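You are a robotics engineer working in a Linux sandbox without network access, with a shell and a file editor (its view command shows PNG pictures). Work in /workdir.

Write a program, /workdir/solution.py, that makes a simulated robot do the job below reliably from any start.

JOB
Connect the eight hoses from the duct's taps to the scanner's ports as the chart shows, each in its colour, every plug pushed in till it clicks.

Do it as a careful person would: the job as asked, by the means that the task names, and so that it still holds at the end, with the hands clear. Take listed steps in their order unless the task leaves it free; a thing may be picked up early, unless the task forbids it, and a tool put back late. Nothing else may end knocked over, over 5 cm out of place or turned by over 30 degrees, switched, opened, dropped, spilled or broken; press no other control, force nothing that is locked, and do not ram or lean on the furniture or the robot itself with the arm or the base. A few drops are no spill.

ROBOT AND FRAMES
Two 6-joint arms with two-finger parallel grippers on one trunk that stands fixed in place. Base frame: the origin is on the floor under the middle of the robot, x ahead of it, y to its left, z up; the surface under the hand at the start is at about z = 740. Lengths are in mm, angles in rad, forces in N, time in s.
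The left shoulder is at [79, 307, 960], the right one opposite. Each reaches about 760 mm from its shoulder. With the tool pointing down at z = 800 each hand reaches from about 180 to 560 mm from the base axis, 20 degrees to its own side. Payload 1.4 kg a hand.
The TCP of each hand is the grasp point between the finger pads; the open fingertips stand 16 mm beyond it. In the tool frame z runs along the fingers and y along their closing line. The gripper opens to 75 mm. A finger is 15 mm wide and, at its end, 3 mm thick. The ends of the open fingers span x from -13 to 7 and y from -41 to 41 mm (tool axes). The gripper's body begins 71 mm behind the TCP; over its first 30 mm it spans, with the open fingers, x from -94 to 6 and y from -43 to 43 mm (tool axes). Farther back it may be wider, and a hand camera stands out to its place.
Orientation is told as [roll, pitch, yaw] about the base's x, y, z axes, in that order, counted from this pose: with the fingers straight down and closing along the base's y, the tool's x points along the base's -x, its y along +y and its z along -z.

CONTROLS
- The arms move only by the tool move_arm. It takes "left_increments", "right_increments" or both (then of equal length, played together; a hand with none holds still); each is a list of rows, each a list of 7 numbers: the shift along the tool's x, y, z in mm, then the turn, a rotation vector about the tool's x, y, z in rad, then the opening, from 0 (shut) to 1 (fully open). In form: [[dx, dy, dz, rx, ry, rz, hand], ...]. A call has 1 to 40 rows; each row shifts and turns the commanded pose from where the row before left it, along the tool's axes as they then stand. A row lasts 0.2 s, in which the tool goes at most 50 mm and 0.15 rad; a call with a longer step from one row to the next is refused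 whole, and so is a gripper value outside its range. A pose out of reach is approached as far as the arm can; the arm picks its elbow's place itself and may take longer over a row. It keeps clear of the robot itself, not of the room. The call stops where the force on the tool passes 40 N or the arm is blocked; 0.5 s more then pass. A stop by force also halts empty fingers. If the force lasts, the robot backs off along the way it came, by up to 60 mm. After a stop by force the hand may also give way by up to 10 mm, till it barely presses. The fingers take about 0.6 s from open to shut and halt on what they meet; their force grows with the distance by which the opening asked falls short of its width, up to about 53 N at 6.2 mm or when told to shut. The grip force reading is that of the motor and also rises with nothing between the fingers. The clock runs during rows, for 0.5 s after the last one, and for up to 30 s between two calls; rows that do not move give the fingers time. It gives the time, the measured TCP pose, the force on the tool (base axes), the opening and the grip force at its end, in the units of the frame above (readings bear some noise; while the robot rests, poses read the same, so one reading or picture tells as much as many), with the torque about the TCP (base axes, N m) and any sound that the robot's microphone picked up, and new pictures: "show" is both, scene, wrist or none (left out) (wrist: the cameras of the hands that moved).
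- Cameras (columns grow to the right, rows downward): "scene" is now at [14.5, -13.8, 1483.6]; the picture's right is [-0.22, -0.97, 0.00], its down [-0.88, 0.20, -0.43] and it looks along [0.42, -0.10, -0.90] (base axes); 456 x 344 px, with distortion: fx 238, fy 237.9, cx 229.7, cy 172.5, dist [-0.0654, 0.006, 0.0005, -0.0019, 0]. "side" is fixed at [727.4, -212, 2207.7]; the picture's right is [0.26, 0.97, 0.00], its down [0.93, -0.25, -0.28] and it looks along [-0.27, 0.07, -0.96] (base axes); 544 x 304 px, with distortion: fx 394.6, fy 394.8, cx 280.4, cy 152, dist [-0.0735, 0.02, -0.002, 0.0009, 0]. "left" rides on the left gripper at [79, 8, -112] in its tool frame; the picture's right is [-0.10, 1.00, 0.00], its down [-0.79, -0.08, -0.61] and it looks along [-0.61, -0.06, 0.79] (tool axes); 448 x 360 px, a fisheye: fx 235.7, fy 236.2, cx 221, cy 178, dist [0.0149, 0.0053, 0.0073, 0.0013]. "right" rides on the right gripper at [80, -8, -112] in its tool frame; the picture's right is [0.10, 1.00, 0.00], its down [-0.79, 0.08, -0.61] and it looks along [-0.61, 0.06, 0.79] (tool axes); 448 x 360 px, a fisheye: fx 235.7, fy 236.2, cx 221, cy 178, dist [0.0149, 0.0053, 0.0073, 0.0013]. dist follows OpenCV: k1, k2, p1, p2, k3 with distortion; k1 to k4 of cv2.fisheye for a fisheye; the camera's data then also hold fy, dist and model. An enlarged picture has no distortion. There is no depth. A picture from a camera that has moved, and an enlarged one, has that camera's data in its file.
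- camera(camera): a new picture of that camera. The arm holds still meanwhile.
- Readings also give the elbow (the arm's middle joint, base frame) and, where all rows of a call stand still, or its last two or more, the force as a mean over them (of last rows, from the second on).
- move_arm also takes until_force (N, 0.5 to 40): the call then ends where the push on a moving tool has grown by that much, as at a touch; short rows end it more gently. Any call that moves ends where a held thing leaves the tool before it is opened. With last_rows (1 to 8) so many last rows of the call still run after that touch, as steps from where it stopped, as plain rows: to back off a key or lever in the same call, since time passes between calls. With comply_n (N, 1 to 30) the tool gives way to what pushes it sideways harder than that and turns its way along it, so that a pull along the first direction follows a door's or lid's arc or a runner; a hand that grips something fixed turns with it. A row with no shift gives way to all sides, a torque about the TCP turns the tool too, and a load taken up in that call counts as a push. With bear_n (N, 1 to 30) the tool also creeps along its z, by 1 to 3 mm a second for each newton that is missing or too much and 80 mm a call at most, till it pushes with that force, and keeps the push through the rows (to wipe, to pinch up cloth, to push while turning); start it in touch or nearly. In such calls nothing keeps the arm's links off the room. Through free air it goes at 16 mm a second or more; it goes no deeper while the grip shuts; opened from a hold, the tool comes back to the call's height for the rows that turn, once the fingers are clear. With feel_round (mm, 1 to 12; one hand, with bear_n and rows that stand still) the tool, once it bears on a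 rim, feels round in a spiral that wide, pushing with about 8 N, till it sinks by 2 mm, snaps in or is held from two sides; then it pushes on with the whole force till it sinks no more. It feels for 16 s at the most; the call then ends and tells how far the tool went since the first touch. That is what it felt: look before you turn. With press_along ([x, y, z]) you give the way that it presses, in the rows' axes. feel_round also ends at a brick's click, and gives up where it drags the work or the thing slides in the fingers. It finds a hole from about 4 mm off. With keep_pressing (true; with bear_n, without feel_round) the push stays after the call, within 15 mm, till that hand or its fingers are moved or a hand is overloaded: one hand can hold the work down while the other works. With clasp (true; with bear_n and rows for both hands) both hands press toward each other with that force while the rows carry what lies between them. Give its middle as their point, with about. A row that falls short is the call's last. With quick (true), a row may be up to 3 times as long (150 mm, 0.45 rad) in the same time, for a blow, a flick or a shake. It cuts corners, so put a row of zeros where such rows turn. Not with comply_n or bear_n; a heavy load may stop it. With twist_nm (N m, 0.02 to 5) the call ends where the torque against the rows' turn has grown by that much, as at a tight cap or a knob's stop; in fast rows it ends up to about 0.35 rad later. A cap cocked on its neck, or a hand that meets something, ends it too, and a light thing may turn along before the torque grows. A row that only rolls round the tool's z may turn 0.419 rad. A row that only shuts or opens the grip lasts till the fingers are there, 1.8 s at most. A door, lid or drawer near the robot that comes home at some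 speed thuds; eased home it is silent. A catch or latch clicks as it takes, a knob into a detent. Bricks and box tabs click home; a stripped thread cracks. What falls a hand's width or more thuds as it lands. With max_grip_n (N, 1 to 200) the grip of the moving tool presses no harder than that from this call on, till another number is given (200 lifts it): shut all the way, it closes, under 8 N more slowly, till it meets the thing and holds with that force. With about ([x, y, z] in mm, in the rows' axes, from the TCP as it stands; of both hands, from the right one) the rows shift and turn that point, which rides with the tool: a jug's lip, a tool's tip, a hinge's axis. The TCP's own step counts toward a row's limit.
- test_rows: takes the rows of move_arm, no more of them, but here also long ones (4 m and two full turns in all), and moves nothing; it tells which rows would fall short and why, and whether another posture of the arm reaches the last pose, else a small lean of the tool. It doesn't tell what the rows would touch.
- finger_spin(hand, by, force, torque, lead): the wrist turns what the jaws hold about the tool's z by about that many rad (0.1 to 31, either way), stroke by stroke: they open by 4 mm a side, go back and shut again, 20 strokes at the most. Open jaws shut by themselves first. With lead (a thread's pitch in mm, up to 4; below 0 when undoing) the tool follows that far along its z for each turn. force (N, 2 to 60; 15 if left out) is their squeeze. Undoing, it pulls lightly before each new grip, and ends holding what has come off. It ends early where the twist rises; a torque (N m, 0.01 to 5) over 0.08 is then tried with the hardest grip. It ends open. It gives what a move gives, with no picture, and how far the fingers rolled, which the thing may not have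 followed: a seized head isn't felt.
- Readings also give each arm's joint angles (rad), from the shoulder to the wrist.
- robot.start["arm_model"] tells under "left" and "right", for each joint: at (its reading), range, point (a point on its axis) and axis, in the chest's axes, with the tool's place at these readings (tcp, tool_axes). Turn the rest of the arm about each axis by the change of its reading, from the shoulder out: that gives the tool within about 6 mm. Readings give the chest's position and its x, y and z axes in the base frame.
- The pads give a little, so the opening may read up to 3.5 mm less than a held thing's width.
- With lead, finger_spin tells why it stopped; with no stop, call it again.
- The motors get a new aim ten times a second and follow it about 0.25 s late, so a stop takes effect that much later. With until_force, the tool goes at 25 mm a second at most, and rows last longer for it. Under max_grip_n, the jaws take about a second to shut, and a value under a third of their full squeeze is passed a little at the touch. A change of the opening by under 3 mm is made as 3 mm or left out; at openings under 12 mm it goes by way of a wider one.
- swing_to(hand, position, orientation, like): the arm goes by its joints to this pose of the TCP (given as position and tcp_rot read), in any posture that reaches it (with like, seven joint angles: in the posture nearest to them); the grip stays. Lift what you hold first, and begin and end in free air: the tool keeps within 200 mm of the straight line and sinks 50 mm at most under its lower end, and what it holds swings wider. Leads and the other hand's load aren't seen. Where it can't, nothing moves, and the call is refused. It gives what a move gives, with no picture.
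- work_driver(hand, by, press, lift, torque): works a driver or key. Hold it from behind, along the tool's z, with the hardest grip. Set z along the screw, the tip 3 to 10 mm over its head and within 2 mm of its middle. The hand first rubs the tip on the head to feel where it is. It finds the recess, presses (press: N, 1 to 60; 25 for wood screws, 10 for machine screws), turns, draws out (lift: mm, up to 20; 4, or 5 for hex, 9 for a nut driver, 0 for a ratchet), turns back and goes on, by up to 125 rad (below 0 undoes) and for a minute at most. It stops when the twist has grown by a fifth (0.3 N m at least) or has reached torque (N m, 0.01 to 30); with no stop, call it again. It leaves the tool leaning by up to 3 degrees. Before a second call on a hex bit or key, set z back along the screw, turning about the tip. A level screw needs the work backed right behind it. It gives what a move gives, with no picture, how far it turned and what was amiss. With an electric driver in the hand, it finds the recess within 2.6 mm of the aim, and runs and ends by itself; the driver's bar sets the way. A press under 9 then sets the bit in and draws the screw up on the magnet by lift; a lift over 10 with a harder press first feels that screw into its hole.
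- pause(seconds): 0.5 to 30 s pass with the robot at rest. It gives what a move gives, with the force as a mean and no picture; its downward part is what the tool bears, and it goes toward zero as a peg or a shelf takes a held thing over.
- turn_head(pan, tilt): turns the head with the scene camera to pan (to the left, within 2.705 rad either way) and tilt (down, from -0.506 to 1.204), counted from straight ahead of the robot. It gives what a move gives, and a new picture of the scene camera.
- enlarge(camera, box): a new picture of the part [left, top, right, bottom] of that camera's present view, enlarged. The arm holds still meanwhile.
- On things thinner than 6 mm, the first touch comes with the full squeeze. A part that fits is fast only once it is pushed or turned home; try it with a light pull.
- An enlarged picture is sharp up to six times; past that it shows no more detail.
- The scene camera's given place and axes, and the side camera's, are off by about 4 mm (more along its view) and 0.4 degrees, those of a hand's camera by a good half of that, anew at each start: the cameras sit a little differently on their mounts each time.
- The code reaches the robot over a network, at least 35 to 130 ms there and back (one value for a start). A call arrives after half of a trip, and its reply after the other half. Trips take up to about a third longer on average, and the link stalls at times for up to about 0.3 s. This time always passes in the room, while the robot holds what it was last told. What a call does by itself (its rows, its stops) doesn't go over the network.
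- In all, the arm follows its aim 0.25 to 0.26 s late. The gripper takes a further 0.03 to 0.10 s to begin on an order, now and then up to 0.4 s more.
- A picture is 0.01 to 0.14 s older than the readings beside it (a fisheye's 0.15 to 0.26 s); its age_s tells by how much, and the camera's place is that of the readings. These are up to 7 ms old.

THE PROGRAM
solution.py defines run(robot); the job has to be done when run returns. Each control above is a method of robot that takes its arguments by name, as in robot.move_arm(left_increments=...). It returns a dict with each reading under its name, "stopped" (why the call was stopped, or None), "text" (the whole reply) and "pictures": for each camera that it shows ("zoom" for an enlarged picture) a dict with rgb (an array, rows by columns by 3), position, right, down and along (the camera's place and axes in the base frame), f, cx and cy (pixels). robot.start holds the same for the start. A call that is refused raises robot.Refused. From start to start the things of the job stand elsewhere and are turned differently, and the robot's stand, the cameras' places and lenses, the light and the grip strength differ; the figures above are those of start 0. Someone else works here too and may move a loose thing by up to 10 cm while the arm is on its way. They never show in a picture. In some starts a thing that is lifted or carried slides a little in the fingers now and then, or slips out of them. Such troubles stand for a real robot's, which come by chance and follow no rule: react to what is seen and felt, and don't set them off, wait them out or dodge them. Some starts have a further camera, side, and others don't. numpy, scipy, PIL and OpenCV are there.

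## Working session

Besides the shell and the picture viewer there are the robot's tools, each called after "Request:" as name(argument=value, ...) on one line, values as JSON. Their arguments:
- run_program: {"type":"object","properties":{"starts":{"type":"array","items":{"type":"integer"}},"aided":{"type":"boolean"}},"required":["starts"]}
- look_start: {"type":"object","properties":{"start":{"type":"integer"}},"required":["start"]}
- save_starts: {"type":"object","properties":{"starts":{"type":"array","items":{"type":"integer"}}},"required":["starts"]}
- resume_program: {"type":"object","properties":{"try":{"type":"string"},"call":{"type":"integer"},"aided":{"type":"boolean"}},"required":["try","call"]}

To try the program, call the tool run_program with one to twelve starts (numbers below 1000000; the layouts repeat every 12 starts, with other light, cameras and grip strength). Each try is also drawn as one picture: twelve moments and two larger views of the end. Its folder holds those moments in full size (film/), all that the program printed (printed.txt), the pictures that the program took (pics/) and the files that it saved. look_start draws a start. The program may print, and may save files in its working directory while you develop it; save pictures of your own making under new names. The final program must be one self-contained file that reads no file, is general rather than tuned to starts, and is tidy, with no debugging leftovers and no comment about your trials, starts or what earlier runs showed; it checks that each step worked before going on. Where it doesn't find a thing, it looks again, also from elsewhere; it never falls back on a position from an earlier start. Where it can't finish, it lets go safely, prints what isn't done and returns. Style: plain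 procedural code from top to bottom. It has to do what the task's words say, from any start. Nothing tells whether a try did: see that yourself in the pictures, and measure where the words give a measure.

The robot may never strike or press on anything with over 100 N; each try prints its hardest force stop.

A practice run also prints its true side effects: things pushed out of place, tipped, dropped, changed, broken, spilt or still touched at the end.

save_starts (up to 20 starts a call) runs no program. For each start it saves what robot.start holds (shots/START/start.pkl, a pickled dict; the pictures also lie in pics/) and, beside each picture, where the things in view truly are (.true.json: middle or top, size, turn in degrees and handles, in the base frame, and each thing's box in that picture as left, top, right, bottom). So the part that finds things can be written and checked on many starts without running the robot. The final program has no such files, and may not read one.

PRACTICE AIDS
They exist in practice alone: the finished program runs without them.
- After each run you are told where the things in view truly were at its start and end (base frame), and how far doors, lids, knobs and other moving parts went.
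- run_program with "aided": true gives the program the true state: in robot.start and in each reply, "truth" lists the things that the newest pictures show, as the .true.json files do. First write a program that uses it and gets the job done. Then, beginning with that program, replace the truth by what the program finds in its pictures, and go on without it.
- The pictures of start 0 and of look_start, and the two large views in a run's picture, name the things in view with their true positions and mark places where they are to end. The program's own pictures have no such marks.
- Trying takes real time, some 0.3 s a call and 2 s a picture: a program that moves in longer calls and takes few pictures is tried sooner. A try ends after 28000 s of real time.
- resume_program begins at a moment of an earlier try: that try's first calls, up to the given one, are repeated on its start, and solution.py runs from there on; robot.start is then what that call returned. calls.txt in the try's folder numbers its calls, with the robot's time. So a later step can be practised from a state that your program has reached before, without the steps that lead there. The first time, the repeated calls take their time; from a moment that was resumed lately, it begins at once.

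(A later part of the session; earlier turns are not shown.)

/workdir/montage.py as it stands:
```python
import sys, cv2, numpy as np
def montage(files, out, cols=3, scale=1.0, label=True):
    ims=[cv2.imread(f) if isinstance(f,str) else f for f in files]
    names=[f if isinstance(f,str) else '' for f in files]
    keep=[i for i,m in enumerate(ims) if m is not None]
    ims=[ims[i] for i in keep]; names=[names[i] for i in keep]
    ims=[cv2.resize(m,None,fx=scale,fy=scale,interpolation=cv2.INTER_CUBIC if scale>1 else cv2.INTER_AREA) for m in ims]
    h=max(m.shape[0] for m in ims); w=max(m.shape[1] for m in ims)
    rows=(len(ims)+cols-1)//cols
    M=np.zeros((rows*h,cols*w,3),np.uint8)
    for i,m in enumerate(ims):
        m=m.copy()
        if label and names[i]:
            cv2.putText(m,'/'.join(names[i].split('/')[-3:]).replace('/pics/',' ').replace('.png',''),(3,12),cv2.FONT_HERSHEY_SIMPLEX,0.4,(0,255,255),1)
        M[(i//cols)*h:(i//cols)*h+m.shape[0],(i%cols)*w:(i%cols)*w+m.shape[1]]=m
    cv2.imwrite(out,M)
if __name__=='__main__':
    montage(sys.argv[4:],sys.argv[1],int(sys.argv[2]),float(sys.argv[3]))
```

View /workdir/tmp/m.png

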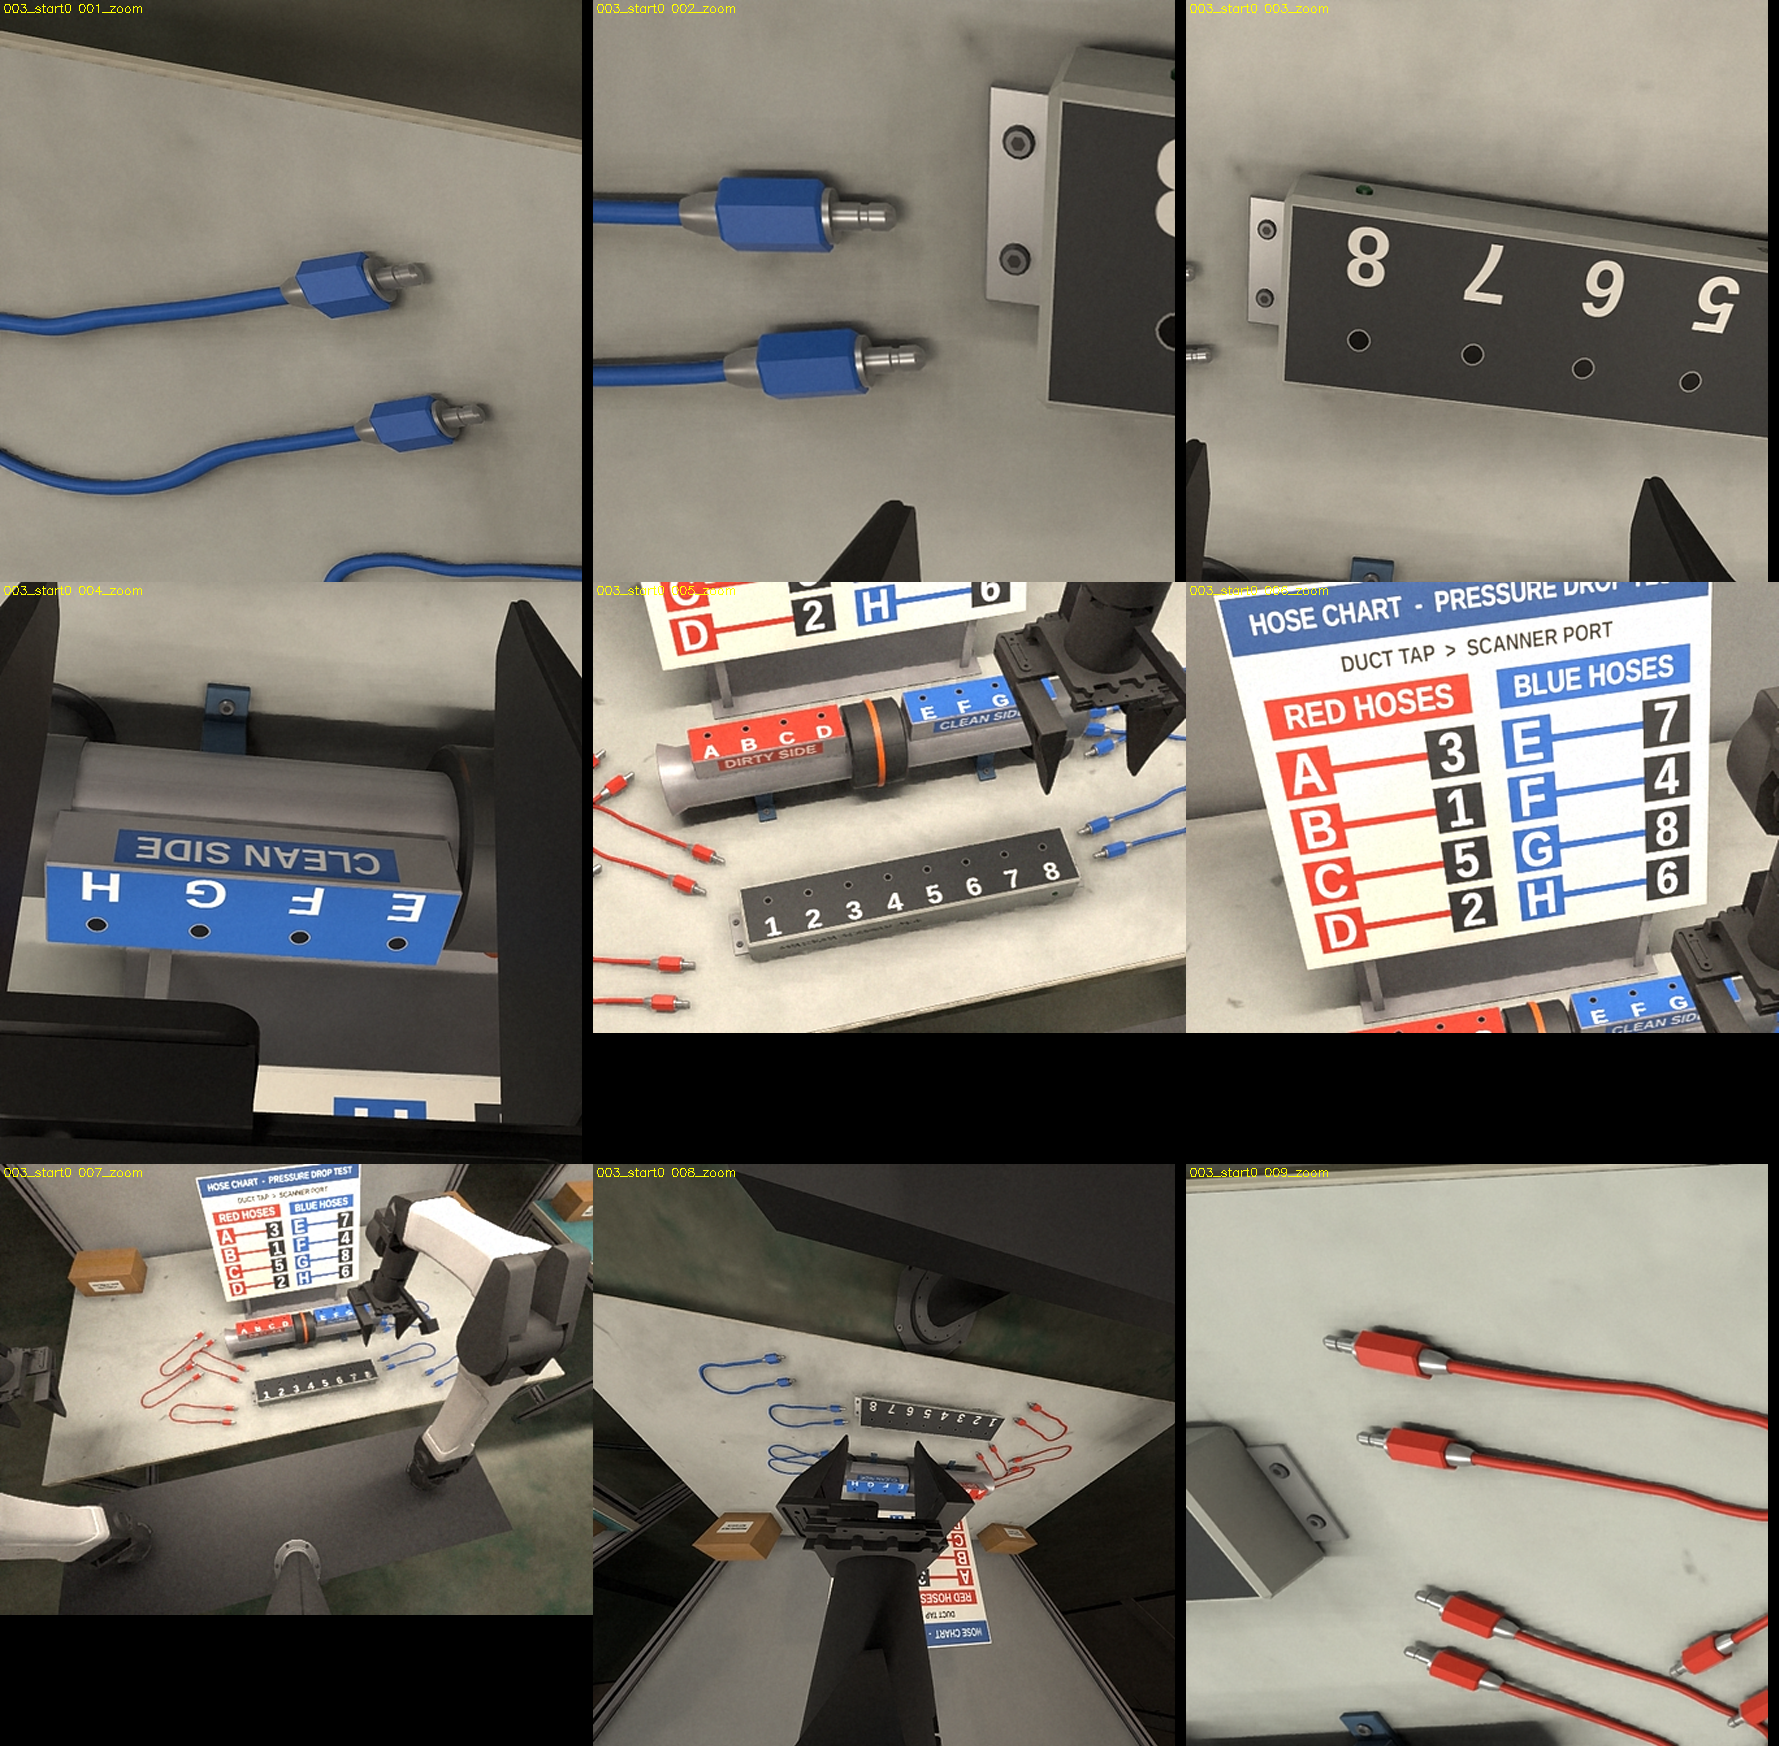

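```bash
mkdir -p /workdir/dev; cd /workdir/dev; cat > base0.py <<'E'
import numpy as np, cv2, pickle, time
from scipy.spatial.transform import Rotation as Rot
np.set_printoptions(precision=2, suppress=True, linewidth=160)
R0 = np.diag([-1.0, 1.0, -1.0])
def unit(v):
    v=np.asarray(v,float); return v/np.linalg.norm(v)
def rotv(v): return Rot.from_rotvec(v).as_matrix()
def logr(R): return Rot.from_matrix(R).as_rotvec()
def rpy2R(r): return Rot.from_euler('xyz',r).as_matrix()@R0
def R2rpy(R): return Rot.from_matrix(R@R0).as_euler('xyz')
def toolR(heading, tilt):
    """heading: where tool -x points (deg), tilt>0: fingers lean toward heading (camera goes under)"""
    return rotv([0,0,np.radians(heading)])@rotv([0,-np.radians(tilt),0])@R0
JI=[0,1,3,4,5,6]
class Arm:
    def __init__(s,m,chest=(0,0,960.)):
        s.at=np.array(m['at'])[JI]; s.rng=np.array(m['range'])[JI]
        s.pt=np.array(m['point'])[JI]+chest; s.ax=np.array([unit(a) for a in np.array(m['axis'])[JI]])
        s.p=np.array(m['tcp'])+chest
        u,_,v=np.linalg.svd(np.array(m['tool_axes']).T); s.R=u@v
        s.K=[np.array([[0,-a[2],a[1]],[a[2],0,-a[0]],[-a[1],a[0],0]]) for a in s.ax]
        s.K2=[k@k for k in s.K]
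    def fk(s,q,full=False):
        R=np.eye(3); t=np.zeros(3); P=[];A=[]
        for i in range(6):
            P.append(R@s.pt[i]+t); A.append(R@s.ax[i])
            d=q[i]-s.at[i]
            r=np.eye(3)+np.sin(d)*s.K[i]+(1-np.cos(d))*s.K2[i]
            t=t+R@(s.pt[i]-r@s.pt[i]); R=R@r
        if full: return R@s.p+t,R@s.R,np.array(P),np.array(A)
        return R@s.p+t,R@s.R
    def ik(s,p,R,q=None,n=40):
        q=np.array(s.at if q is None else q,float)
        for _ in range(n):
            pp,RR,P,A=s.fk(q,True)
            e=np.r_[(p-pp)/200,cv2.Rodrigues(R@RR.T)[0].ravel()]
            if np.abs(e).max()<1e-3: return q,True
            J=np.c_[np.cross(A,pp-P)/200,A].T
            dq=np.linalg.solve(J.T@J+1e-4*np.eye(6),J.T@e)
            dq*=min(1,0.5/np.abs(dq).max())
            q=np.clip(q+dq,s.rng[:,0],s.rng[:,1])
        return q,False
    def margin(s,q): return np.minimum(q-s.rng[:,0],s.rng[:,1]-q)
def camR(pic): return np.array([pic['right'],pic['down'],pic['along']],float).T
def rays(pic,uv):
    uv=np.asarray(uv,float).reshape(-1,1,2)
    K=np.array([[pic['f'],0,pic['cx']],[0,pic.get('fy',pic['f']),pic['cy']],[0,0,1.]])
    if pic.get('model')=='fisheye': n=cv2.fisheye.undistortPoints(uv,K,np.array(pic['dist'],float))
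    else: n=cv2.undistortPoints(uv,K,np.array(pic.get('dist',[0,0,0,0,0]),float))
    n=np.c_[n.reshape(-1,2),np.ones(len(n))]@camR(pic).T
    return n/np.linalg.norm(n,axis=1)[:,None]
def project(pic,P):
    c=(np.asarray(P,float).reshape(-1,3)-pic['position'])@camR(pic)
    K=np.array([[pic['f'],0,pic['cx']],[0,pic.get('fy',pic['f']),pic['cy']],[0,0,1.]])
    if pic.get('model')=='fisheye': return cv2.fisheye.projectPoints(c.reshape(-1,1,3),np.zeros(3),np.zeros(3),K,np.array(pic['dist'],float))[0].reshape(-1,2)
    return cv2.projectPoints(c,np.zeros(3),np.zeros(3),K,np.array(pic.get('dist',[0,0,0,0,0]),float))[0].reshape(-1,2)
def on_z(pic,uv,z):
    r=rays(pic,uv); p=np.array(pic['position'],float); return p+r*((z-p[2])/r[:,2])[:,None]
def tri(obs):
    A=np.zeros((3,3));b=np.zeros(3)
    for pic,uv in obs:
        r=rays(pic,uv)[0]; M=np.eye(3)-np.outer(r,r); A+=M; b+=M@np.array(pic['position'],float)
    return np.linalg.solve(A,b)
def loadpic(f):
    import json
    f=f.replace('.png','').replace('.json','')
    p=json.load(open(f+'.json')); p['rgb']=cv2.imread(f+'.png')[:,:,::-1].copy()
    for k in ('position','right','down','along'): p[k]=np.array(p[k],float)
    return p
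E
cat > drive0.py <<'E'
LOG=[]
G={}
def call(name,**kw):
    t0=time.time()
    r=getattr(G['robot'],name)(**kw)
    if 'left_position' in r: G['s']=r
    LOG.append((name,kw,r))
    extra=[l for l in r['text'].split('\n') if not l.startswith(('t:','left_','right_','chest','head','left joints','right joints'))]
    if name not in('enlarge','camera') and (extra or r.get('stopped')): print('   [%d %s]'%(len(LOG),name),r.get('stopped'),extra)
    return r
def pose(h):
    s=G['s']; return np.array(s[h+'_position'],float),rpy2R(s[h+'_tcp_rot'])
def joints(h): return np.array(G['s'][h+'_joint angles'])[JI]
def setup(robot):
    G['robot']=robot; G['s']=robot.start; LOG.append(('start',{},robot.start))
    G['grip']={h:min(1,robot.start[h+'_grip_width']/75) if robot.start[h+'_grasp_force']<5 else 0 for h in('left','right')}
    if 'arm_model' in robot.start: G['arm']={h:Arm(robot.start['arm_model'][h]) for h in('left','right')}
def save(): pickle.dump(LOG,open('log.pkl','wb'))
def rows_to(h,p,R,step=30,turn=0.12,nmin=1):
    p0,Ra=pose(h); p=np.array(p,float); w=logr(Ra.T@R)
    n=int(max(nmin,np.ceil(np.linalg.norm(p-p0)/step),np.ceil(np.linalg.norm(w)/turn)))
    return [[*((Ra@rotv(w*i/n)).T@(p-p0)/n),*(w/n),G['grip'][h]] for i in range(n)]
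def goto(h,p,R,step=30,turn=0.12,fix=1,**kw):
    for k in range(1+fix):
        rows=rows_to(h,p,R,step,turn)
        for i in range(0,len(rows),40):
            r=call('move_arm',**{h+'_increments':[[float(x) for x in w] for w in rows[i:i+40]]},**kw)
        pp,RR=pose(h)
        print('goto',h,np.array(p,float),'err',pp-p,np.degrees(logr(RR@R.T)),'F',r[h+'_force'],'q',joints(h),'t',r['t'])
        if r['stopped']: break
    return r
def grip(h,v,n=1,**kw):
    G['grip'][h]=v
    r=call('move_arm',**{h+'_increments':[[0,0,0,0,0,0,float(v)]]*n},**kw)
    print('grip',h,r[h+'_grip_width'],r[h+'_grasp_force']); return r
def cam(c): return call('camera',camera=c)['pictures'][c]
def zoom(c,box): 
    r=call('enlarge',camera=c,box=[int(round(b)) for b in box]); return r['pictures']['zoom']
def zoom_at(c,P,half):
    pic=dict(G['robot'].start['pictures'][c]) if c in G['robot'].start['pictures'] else None
    uv=project(pic,P)[0]
    return zoom(c,[uv[0]-half,uv[1]-half,uv[0]+half,uv[1]+half])
E
cat > mk.sh <<'E'
#!/bin/bash
cat /workdir/dev/base0.py /workdir/dev/drive0.py "$@" > /workdir/solution.py
E
chmod +x mk.sh
cat > e1.py <<'E'
def run(robot):
    setup(robot)
    goto('right',[250,-480,1000],toolR(0,0))
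    for P in ([400,0,780],[380,-150,780],[380,-280,780],[560,-50,830],[520,-300,830],[700,-200,900]):
        for c in('scene','side'):
            zoom_at(c,P,45 if c=='scene' else 40); print(c,P,[(t['name'],t['centre'],t.get('size')) for t in LOG[-1][2]['truth']])
    goto('left',[380,90,900],toolR(0,0)); cam('left')
    print([(t['name'],t['centre'],t.get('size')) for t in LOG[-1][2]['truth']])
    goto('left',[250,400,1000],toolR(0,0))
    for p in ([400,-250,900],[400,-150,900],[400,-50,900],[480,-100,920],[480,-280,920]):
        goto('right',p,toolR(0,0)); cam('right'); zoom('right',[100,20,340,260])
        print([(t['name'],t['centre'],t.get('size')) for t in LOG[-1][2]['truth']])
    grip('right',0); cam('right'); zoom('right',[170,110,270,210])
    grip('right',14/75); cam('right'); zoom('right',[170,110,270,210])
    goto('right',[350,-150,1000],toolR(90,60)); cam('scene'); zoom_at('scene',[350,-200,1030],70); zoom_at('side',[350,-200,1030],60)
    save()
E
./mk.sh e1.py
```

```text
(no output)
```

Request:
run_program(starts=[0], aided=true)

```text
start 0: the program ran to its end; ended at 32 s after 50 calls; force stops 0; side effects: none; picture: runs/004_start0/film.png
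truly, at the start (base frame, mm): red test hose middle [361.0, 207.0, 744.0]; red hose plug middle [313.0, 116.0, 747.0], turned 165.0 degrees; red hose plug middle [354.0, 104.0, 747.0], turned 164.0 degrees; red test hose middle [519.0, 147.0, 744.0]; red hose plug middle [442.0, 79.0, 747.0], turned 143.0 degrees; red hose plug middle [476.0, 54.0, 747.0], turned 143.0 degrees; red test hose middle [452.0, 288.0, 744.0]; red hose plug middle [477.0, 189.0, 747.0], turned -153.0 degrees; red hose plug middle [516.0, 208.0, 747.0], turned -153.0 degrees; red test hose middle [552.0, 238.0, 745.0]; red hose plug middle [591.0, 142.0, 747.0], turned -147.0 degrees; red hose plug middle [630.0, 171.0, 747.0], turned -143.0 degrees; blue test hose middle [347.0, -593.0, 744.0]; blue hose plug middle [300.0, -502.0, 747.0], turned 16.0 degrees; blue hose plug middle [340.0, -490.0, 747.0], turned 16.0 degrees; blue test hose middle [416.0, -480.0, 744.0]
truly, at the end (base frame, mm): red test hose middle [361.0, 207.0, 744.0]; red hose plug middle [313.0, 116.0, 747.0], turned 165.0 degrees; red hose plug middle [354.0, 104.0, 747.0], turned 164.0 degrees; red test hose middle [519.0, 147.0, 744.0]; red hose plug middle [442.0, 79.0, 747.0], turned 143.0 degrees; red hose plug middle [476.0, 54.0, 747.0], turned 143.0 degrees; red test hose middle [452.0, 288.0, 744.0]; red hose plug middle [477.0, 189.0, 747.0], turned -153.0 degrees; red hose plug middle [516.0, 208.0, 747.0], turned -153.0 degrees; red test hose middle [552.0, 238.0, 745.0]; red hose plug middle [591.0, 142.0, 747.0], turned -147.0 degrees; red hose plug middle [630.0, 171.0, 747.0], turned -143.0 degrees; blue test hose middle [347.0, -593.0, 744.0]; blue hose plug middle [300.0, -502.0, 747.0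], turned 16.0 degrees; blue hose plug middle [340.0, -490.0, 747.0], turned 16.0 degrees; blue test hose middle [416.0, -480.0, 744.0]
, [16.0, 14.0, 45.0]), ('red hose plug', [354.0, 104.0, 747.0], [16.0, 14.0, 45.0]), ('red test hose', [519.0, 147.0, 744.0], None), ('red hose plug', [442.0, 79.0, 747.0], [16.0, 14.0, 45.0]), ('red hose plug', [476.0, 54.0, 747.0], [16.0, 14.0, 45.0]), ('red test hose', [452.0, 288.0, 744.0], None), ('red hose plug', [477.0, 189.0, 747.0], [16.0, 14.0, 45.0]), ('red hose plug', [516.0, 208.0, 747.0], [16.0, 14.0, 45.0]), ('red test hose', [552.0, 238.0, 745.0], None), ('red hose plug', [591.0, 142.0, 747.0], [16.0, 14.0, 45.0]), ('red hose plug', [630.0, 171.0, 747.0], [16.0, 14.0, 45.0]), ('blue test hose', [347.0, -593.0, 744.0], None), ('blue hose plug', [300.0, -502.0, 747.0], [16.0, 14.0, 45.0]), ('blue hose plug', [340.0, -490.0, 747.0], [16.0, 14.0, 45.0]), ('blue test hose', [416.0, -480.0, 744.0], None)]
   [37 move_arm] None ['right hand out of reach, approached as far as the arm can: row 8 (row 8: joint 4 at its end (1 is at the shoulder); short by 27.0 mm and 0.017 rad)']
goto right [ 480. -280.  920.] err [-8.2 15.3  1. ] [-2.12  1.61 -0.08] F [-1.9, -0.3, -1.9] q [0.09 0.82 0.91 1.44 1.61 0.09] t 23.6
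goto right [ 480. -280.  920.] err [-6.4 -2.5  1.5] [-0.92  1.49 -0.1 ] F [0.4, -0.1, -0.9] q [0.04 0.82 0.91 1.44 1.58 0.04] t 24.3
[('red test hose', [361.0, 207.0, 744.0], None), ('red hose plug', [313.0, 116.0, 747.0], [16.0, 14.0, 45.0]), ('red hose plug', [354.0, 104.0, 747.0], [16.0, 14.0, 45.0]), ('red test hose', [519.0, 147.0, 744.0], None), ('red hose plug', [442.0, 79.0, 747.0], [16.0, 14.0, 45.0]), ('red hose plug', [476.0, 54.0, 747.0], [16.0, 14.0, 45.0]), ('red test hose', [452.0, 288.0, 744.0], None), ('red hose plug', [477.0, 189.0, 747.0], [16.0, 14.0, 45.0]), ('red hose plug', [516.0, 208.0, 747.0], [16.0, 14.0, 45.0]), ('red test hose', [552.0, 238.0, 745.0], None), ('red hose plug', [591.0, 142.0, 747.0], [16.0, 14.0, 45.0]), ('red hose plug', [630.0, 171.0, 747.0], [16.0, 14.0, 45.0]), ('blue test hose', [347.0, -593.0, 744.0], None), ('blue hose plug', [300.0, -502.0, 747.0], [16.0, 14.0, 45.0]), ('blue hose plug', [340.0, -490.0, 747.0], [16.0, 14.0, 45.0]), ('blue test hose', [416.0, -480.0, 744.0], None)]
grip right 0.0 40.8
grip right 14.0 0.0
goto right [ 350. -150. 1000.] err [-6.3 -3.7 12.9] [-0.2   2.48 -0.02] F [2.0, -0.1, 0.6] q [ 0.09  0.04  1.83  1.16  0.53 -1.4 ] t 30.5
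goto right [ 350. -150. 1000.] err [-0.2  0.6  1.3] [-0.01  0.06  0.34] F [2.8, -0.8, -0.2] q [ 0.1   0.04  1.89  1.06  0.53 -1.39] t 31.4
```

```bash
cd /workdir; ls runs/004_start0 runs/004_start0/pics | grep -v json | tr '\n' ' '; cut -c1-220 runs/004_start0/printed.txt; python3 montage.py tmp/m.png 4 1 $(ls runs/004_start0/pics/*.png | tail -n +17)
```

```text
runs/004_start0: calls.txt film film.png log.pkl pics printed.txt solution.py  runs/004_start0/pics: 000_left.png 000_right.png 000_scene.png 000_side.png 003_zoom.png 004_zoom.png 005_zoom.png 006_zoom.png 007_zoom.png 008_zoom.png 009_zoom.png 010_zoom.png 011_zoom.png 012_zoom.png 013_zoom.png 014_zoom.png 018_left.png 024_right.png 025_zoom.png 028_right.png 029_zoom.png 033_right.png 034_zoom.png 037_right.png 038_zoom.png 042_right.png 043_zoom.png 045_right.png 046_zoom.png 048_right.png 049_zoom.png 053_scene.png 054_zoom.png 055_zoom.png goto right [ 250. -480. 1000.] err [-0.7  1.6 -1.4] [-0.17  0.11  0.11] F [-1.2, 1.6, -0.9] q [-0.65  0.08  1.67  1.39  1.58 -0.65] t 2.2
goto right [ 250. -480. 1000.] err [-0.7  0.   1.3] [-0.17  0.    0.  ] F [-2.2, 2.0, -1.6] q [-0.66  0.09  1.65  1.4   1.57 -0.65] t 2.9
scene [400, 0, 780] [('red test hose', [361.0, 207.0, 744.0], None), ('red hose plug', [313.0, 116.0, 747.0], [16.0, 14.0, 45.0]), ('red hose plug', [354.0, 104.0, 747.0], [16.0, 14.0, 45.0]), ('red test hose', [519.0, 1
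side [400, 0, 780] [('red test hose', [361.0, 207.0, 744.0], None), ('red hose plug', [313.0, 116.0, 747.0], [16.0, 14.0, 45.0]), ('red hose plug', [354.0, 104.0, 747.0], [16.0, 14.0, 45.0]), ('red test hose', [519.0, 14
scene [380, -150, 780] [('red test hose', [361.0, 207.0, 744.0], None), ('red hose plug', [313.0, 116.0, 747.0], [16.0, 14.0, 45.0]), ('red hose plug', [354.0, 104.0, 747.0], [16.0, 14.0, 45.0]), ('red test hose', [519.0
side [380, -150, 780] [('red test hose', [361.0, 207.0, 744.0], None), ('red hose plug', [313.0, 116.0, 747.0], [16.0, 14.0, 45.0]), ('red hose plug', [354.0, 104.0, 747.0], [16.0, 14.0, 45.0]), ('red test hose', [519.0,
scene [380, -280, 780] [('red test hose', [361.0, 207.0, 744.0], None), ('red hose plug', [313.0, 116.0, 747.0], [16.0, 14.0, 45.0]), ('red hose plug', [354.0, 104.0, 747.0], [16.0, 14.0, 45.0]), ('red test hose', [519.0
side [380, -280, 780] [('red test hose', [361.0, 207.0, 744.0], None), ('red hose plug', [313.0, 116.0, 747.0], [16.0, 14.0, 45.0]), ('red hose plug', [354.0, 104.0, 747.0], [16.0, 14.0, 45.0]), ('red test hose', [519.0,
scene [560, -50, 830] [('red test hose', [361.0, 207.0, 744.0], None), ('red hose plug', [313.0, 116.0, 747.0], [16.0, 14.0, 45.0]), ('red hose plug', [354.0, 104.0, 747.0], [16.0, 14.0, 45.0]), ('red test hose', [519.0,
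side [560, -50, 830] [('red test hose', [361.0, 207.0, 744.0], None), ('red hose plug', [313.0, 116.0, 747.0], [16.0, 14.0, 45.0]), ('red hose plug', [354.0, 104.0, 747.0], [16.0, 14.0, 45.0]), ('red test hose', [519.0, 
scene [520, -300, 830] [('red test hose', [361.0, 207.0, 744.0], None), ('red hose plug', [313.0, 116.0, 747.0], [16.0, 14.0, 45.0]), ('red hose plug', [354.0, 104.0, 747.0], [16.0, 14.0, 45.0]), ('red test hose', [519.0
side [520, -300, 830] [('red test hose', [361.0, 207.0, 744.0], None), ('red hose plug', [313.0, 116.0, 747.0], [16.0, 14.0, 45.0]), ('red hose plug', [354.0, 104.0, 747.0], [16.0, 14.0, 45.0]), ('red test hose', [519.0,
scene [700, -200, 900] [('red test hose', [361.0, 207.0, 744.0], None), ('red hose plug', [313.0, 116.0, 747.0], [16.0, 14.0, 45.0]), ('red hose plug', [354.0, 104.0, 747.0], [16.0, 14.0, 45.0]), ('red test hose', [519.0
side [700, -200, 900] [('red test hose', [361.0, 207.0, 744.0], None), ('red hose plug', [313.0, 116.0, 747.0], [16.0, 14.0, 45.0]), ('red hose plug', [354.0, 104.0, 747.0], [16.0, 14.0, 45.0]), ('red test hose', [519.0,
goto left [380.  90. 900.] err [-1.3  2.9  2.3] [-0.29  0.    0.  ] F [-1.9, 1.6, -0.3] q [0.52 0.59 1.36 1.18 1.57 0.52] t 6.6
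goto left [380.  90. 900.] err [ 0.7 -0.9 -0.4] [-0.11 -0.11 -0.  ] F [0.2, 0.3, 0.2] q [0.52 0.61 1.35 1.18 1.57 0.52] t 7.4
[('red test hose', [361.0, 207.0, 744.0], None), ('red hose plug', [313.0, 116.0, 747.0], [16.0, 14.0, 45.0]), ('red hose plug', [354.0, 104.0, 747.0], [16.0, 14.0, 45.0]), ('red test hose', [519.0, 147.0, 744.0], None),
goto left [ 250.  400. 1000.] err [ 0.9 -3.  -3.8] [0.29 0.92 0.17] F [-0.5, -0.3, -1.4] q [-0.39 -0.06  1.82  1.39  1.58 -0.38] t 10.4
goto left [ 250.  400. 1000.] err [-0.7  0.2  0.3] [ 0.12  0.17 -0.29] F [0.0, 0.2, -1.6] q [-0.4  -0.07  1.81  1.4   1.57 -0.41] t 11.2
goto right [ 400. -250.  900.] err [-3.4  0.1  2.3] [ 0.57  0.11 -0.  ] F [-2.9, 0.0, -0.6] q [0.13 0.46 1.57 1.11 1.56 0.13] t 13.8
goto right [ 400. -250.  900.] err [1.  0.5 0.2] [0.57 0.   0.11] F [-2.3, -1.1, -1.2] q [0.13 0.48 1.55 1.11 1.56 0.13] t 14.5
[('red test hose', [361.0, 207.0, 744.0], None), ('red hose plug', [313.0, 116.0, 747.0], [16.0, 14.0, 45.0]), ('red hose plug', [354.0, 104.0, 747.0], [16.0, 14.0, 45.0]), ('red test hose', [519.0, 147.0, 744.0], None),
goto right [ 400. -150.  900.] err [ 2.4 -1.7 -1.3] [-0.4  -0.4   0.11] F [-3.9, -1.0, -0.5] q [0.37 0.58 1.4  1.16 1.58 0.37] t 16.1
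goto right [ 400. -150.  900.] err [ 1.9 -0.5 -0.6] [-0.29 -0.17 -0.23] F [-1.1, -0.3, 0.2] q [0.37 0.58 1.4  1.17 1.58 0.38] t 16.9
[('red test hose', [361.0, 207.0, 744.0], None), ('red hose plug', [313.0, 116.0, 747.0], [16.0, 14.0, 45.0]), ('red hose plug', [354.0, 104.0, 747.0], [16.0, 14.0, 45.0]), ('red test hose', [519.0, 147.0, 744.0], None),
goto right [400. -50. 900.] err [ 0.5 -1.3  1.8] [-0.11 -0.23 -0.17] F [-4.1, -2.2, -0.3] q [0.58 0.78 1.06 1.31 1.57 0.58] t 18.4
goto right [400. -50. 900.] err [0.  0.2 1.8] [ 0.   -0.17  0.  ] F [-0.7, -0.5, 0.6] q [0.58 0.78 1.05 1.31 1.57 0.58] t 19.1
[('red test hose', [361.0, 207.0, 744.0], None), ('red hose plug', [313.0, 116.0, 747.0], [16.0, 14.0, 45.0]), ('red hose plug', [354.0, 104.0, 747.0], [16.0, 14.0, 45.0]), ('red test hose', [519.0, 147.0, 744.0], None),
   [33 move_arm] None ['right hand out of reach, approached as far as the arm can: row 3 (row 3: joint 4 at its end (1 is at the shoulder); short by 5.0 mm and 0.0 rad)']
goto right [ 480. -100.  920.] err [ 1.5 33.6 -6.9] [ 3.77 -7.22  0.12] F [-5.9, -3.5, -2.7] q [0.46 0.98 0.64 1.39 1.57 0.46] t 20.4
   [34 move_arm] None ['right hand out of reach, approached as far as the arm can: row 1 (row 1: joint 4 at its end (1 is at the shoulder); short by 15.0 mm and 0.07 rad)']
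goto right [ 480. -100.  920.] err [  1.4  30.2 -14.3] [ 3.2  -6.19  0.06] F [-3.9, -1.1, -1.6] q [0.46 1.   0.63 1.39 1.57 0.46] t 21.2
[('red test hose', [361.0, 207.0, 744.0], None), ('red hose plug', [313.0, 116.0, 747.0], [16.0, 14.0, 45.0]), ('red hose plug', [354.0, 104.0, 747.0], [16.0, 14.0, 45.0]), ('red test hose', [519.0, 147.0, 744.0], None),
   [37 move_arm] None ['right hand out of reach, approached as far as the arm can: row 8 (row 8: joint 4 at its end (1 is at the shoulder); short by 27.0 mm and 0.017 rad)']
goto right [ 480. -280.  920.] err [-8.2 15.3  1. ] [-2.12  1.61 -0.08] F [-1.9, -0.3, -1.9] q [0.09 0.82 0.91 1.44 1.61 0.09] t 23.6
goto right [ 480. -280.  920.] err [-6.4 -2.5  1.5] [-0.92  1.49 -0.1 ] F [0.4, -0.1, -0.9] q [0.04 0.82 0.91 1.44 1.58 0.04] t 24.3
[('red test hose', [361.0, 207.0, 744.0], None), ('red hose plug', [313.0, 116.0, 747.0], [16.0, 14.0, 45.0]), ('red hose plug', [354.0, 104.0, 747.0], [16.0, 14.0, 45.0]), ('red test hose', [519.0, 147.0, 744.0], None),
grip right 0.0 40.8
grip right 14.0 0.0
goto right [ 350. -150. 1000.] err [-6.3 -3.7 12.9] [-0.2   2.48 -0.02] F [2.0, -0.1, 0.6] q [ 0.09  0.04  1.83  1.16  0.53 -1.4 ] t 30.5
goto right [ 350. -150. 1000.] err [-0.2  0.6  1.3] [-0.01  0.06  0.34] F [2.8, -0.8, -0.2] q [ 0.1   0.04  1.89  1.06  0.53 -1.39] t 31.4
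```

View /workdir/tmp/m.png

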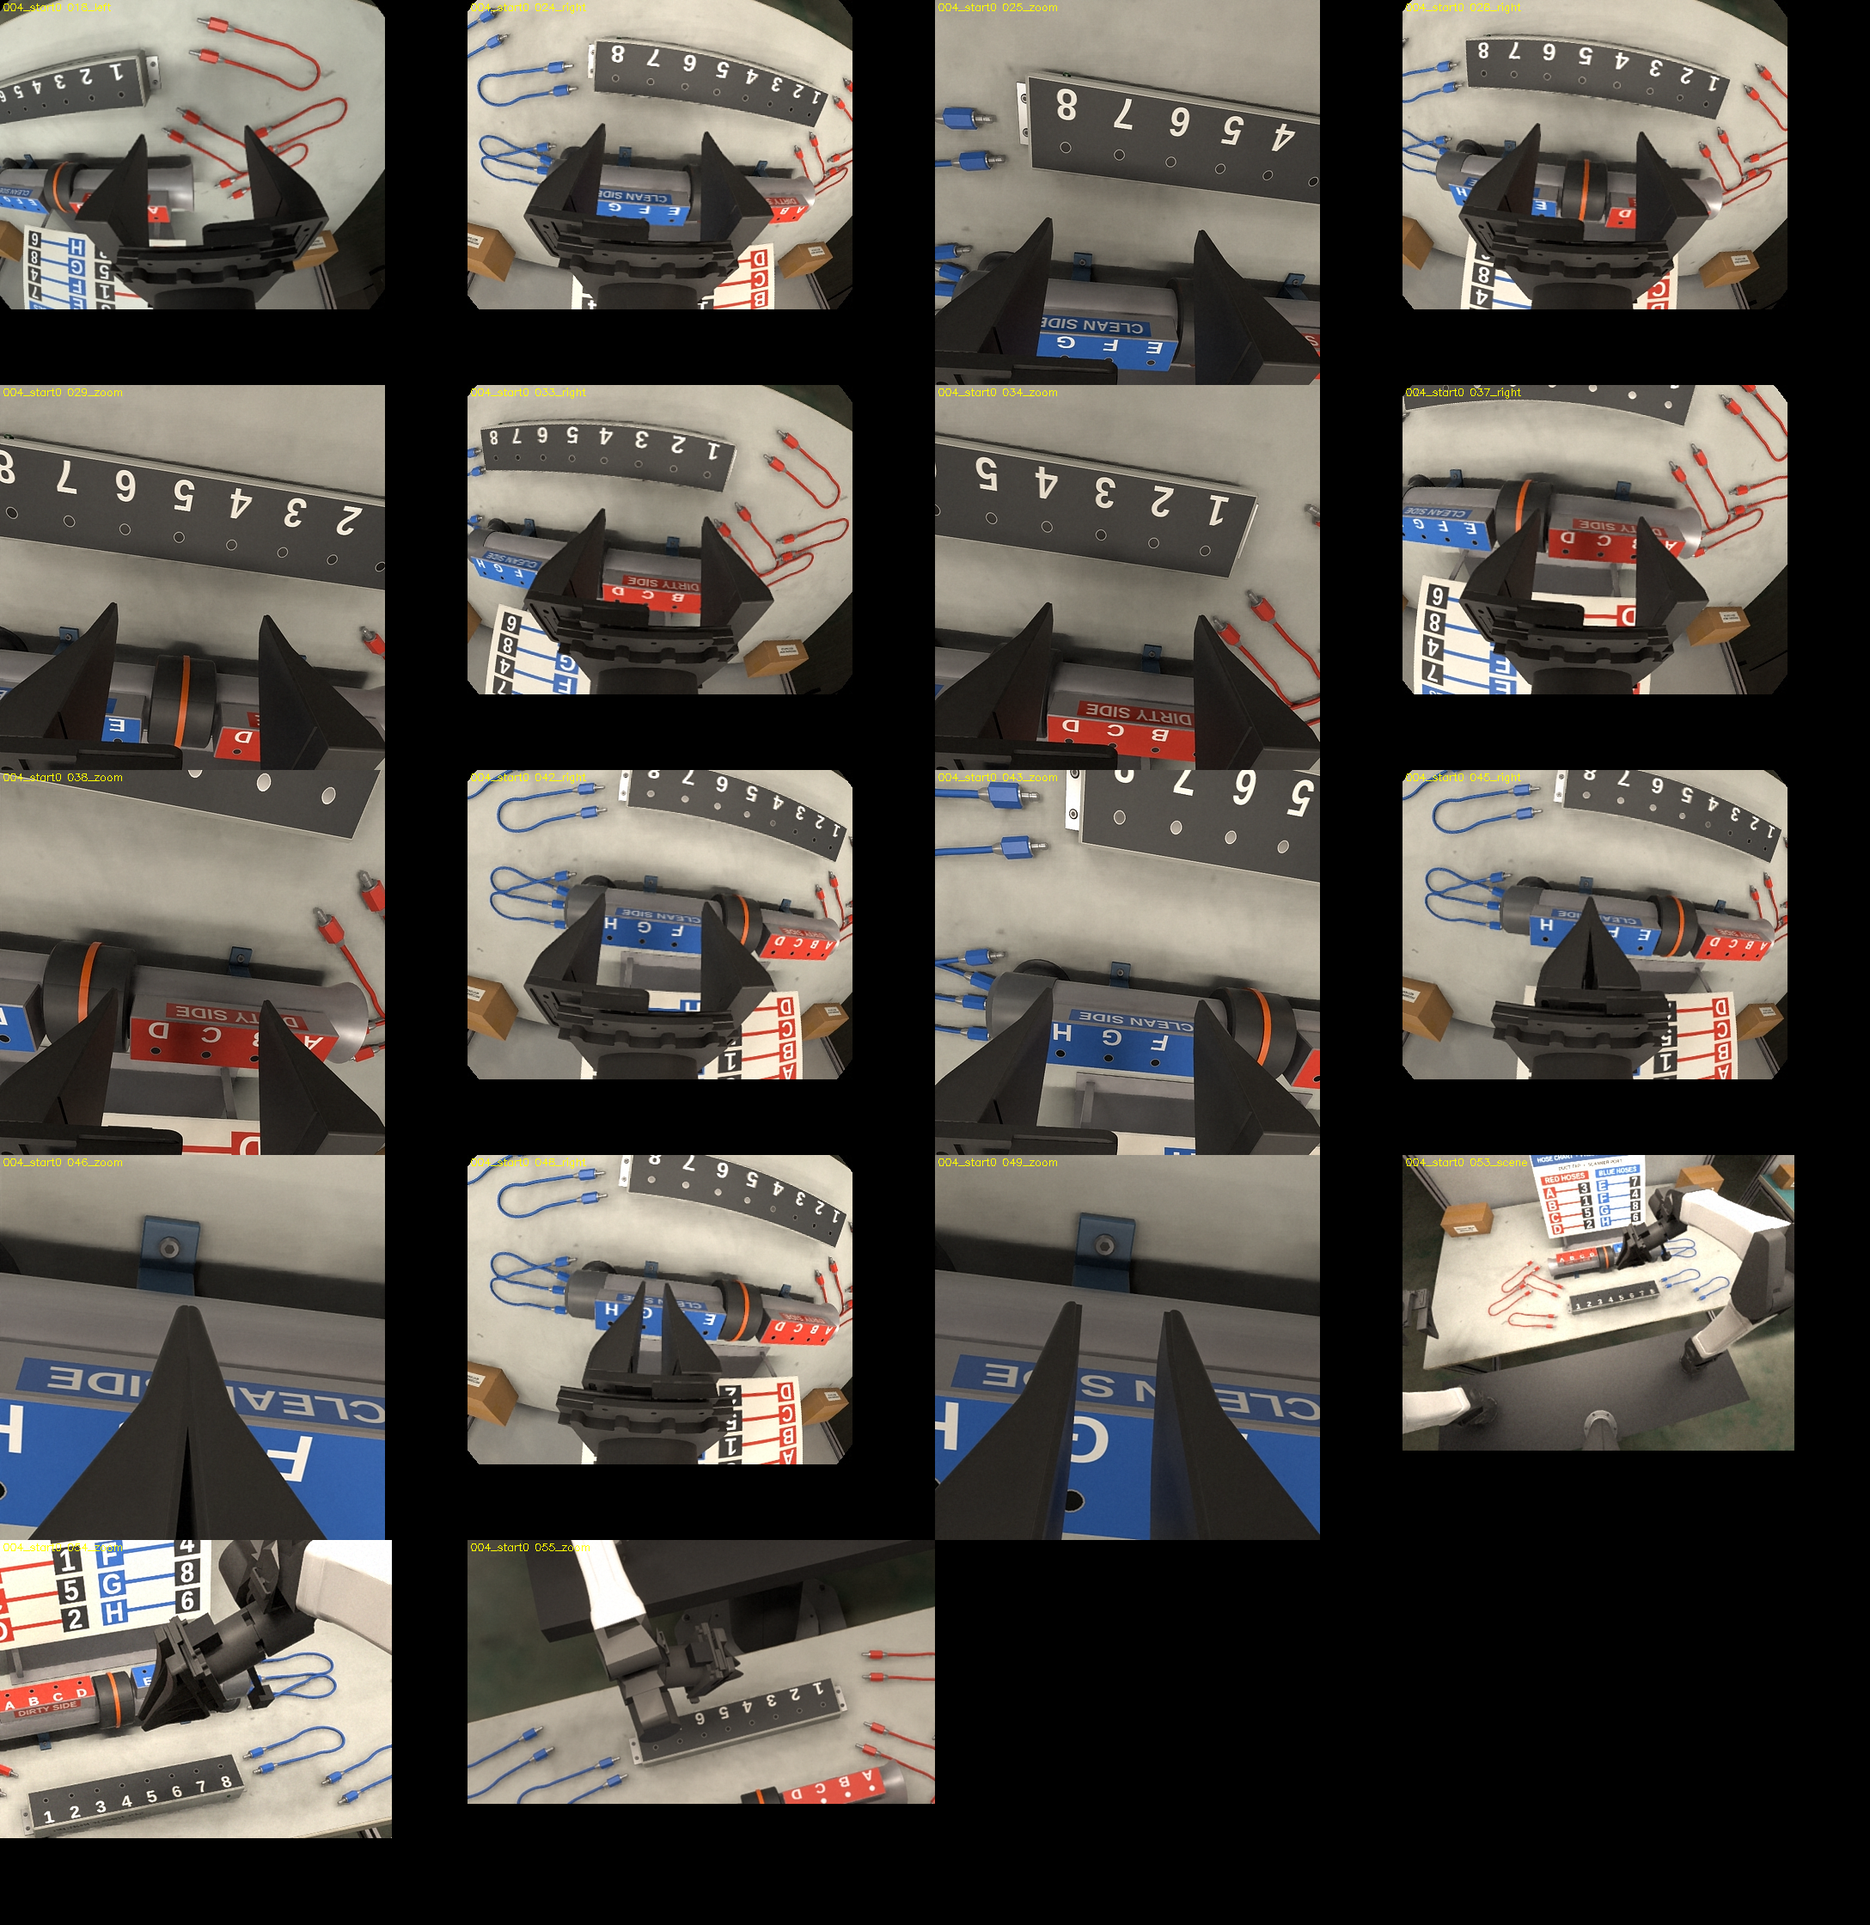

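```bash
cd /workdir; python3 montage.py tmp/m.png 4 1 $(ls runs/004_start0/pics/*.png | tail -n +5 | head -12)
```

```text
(no output)
```

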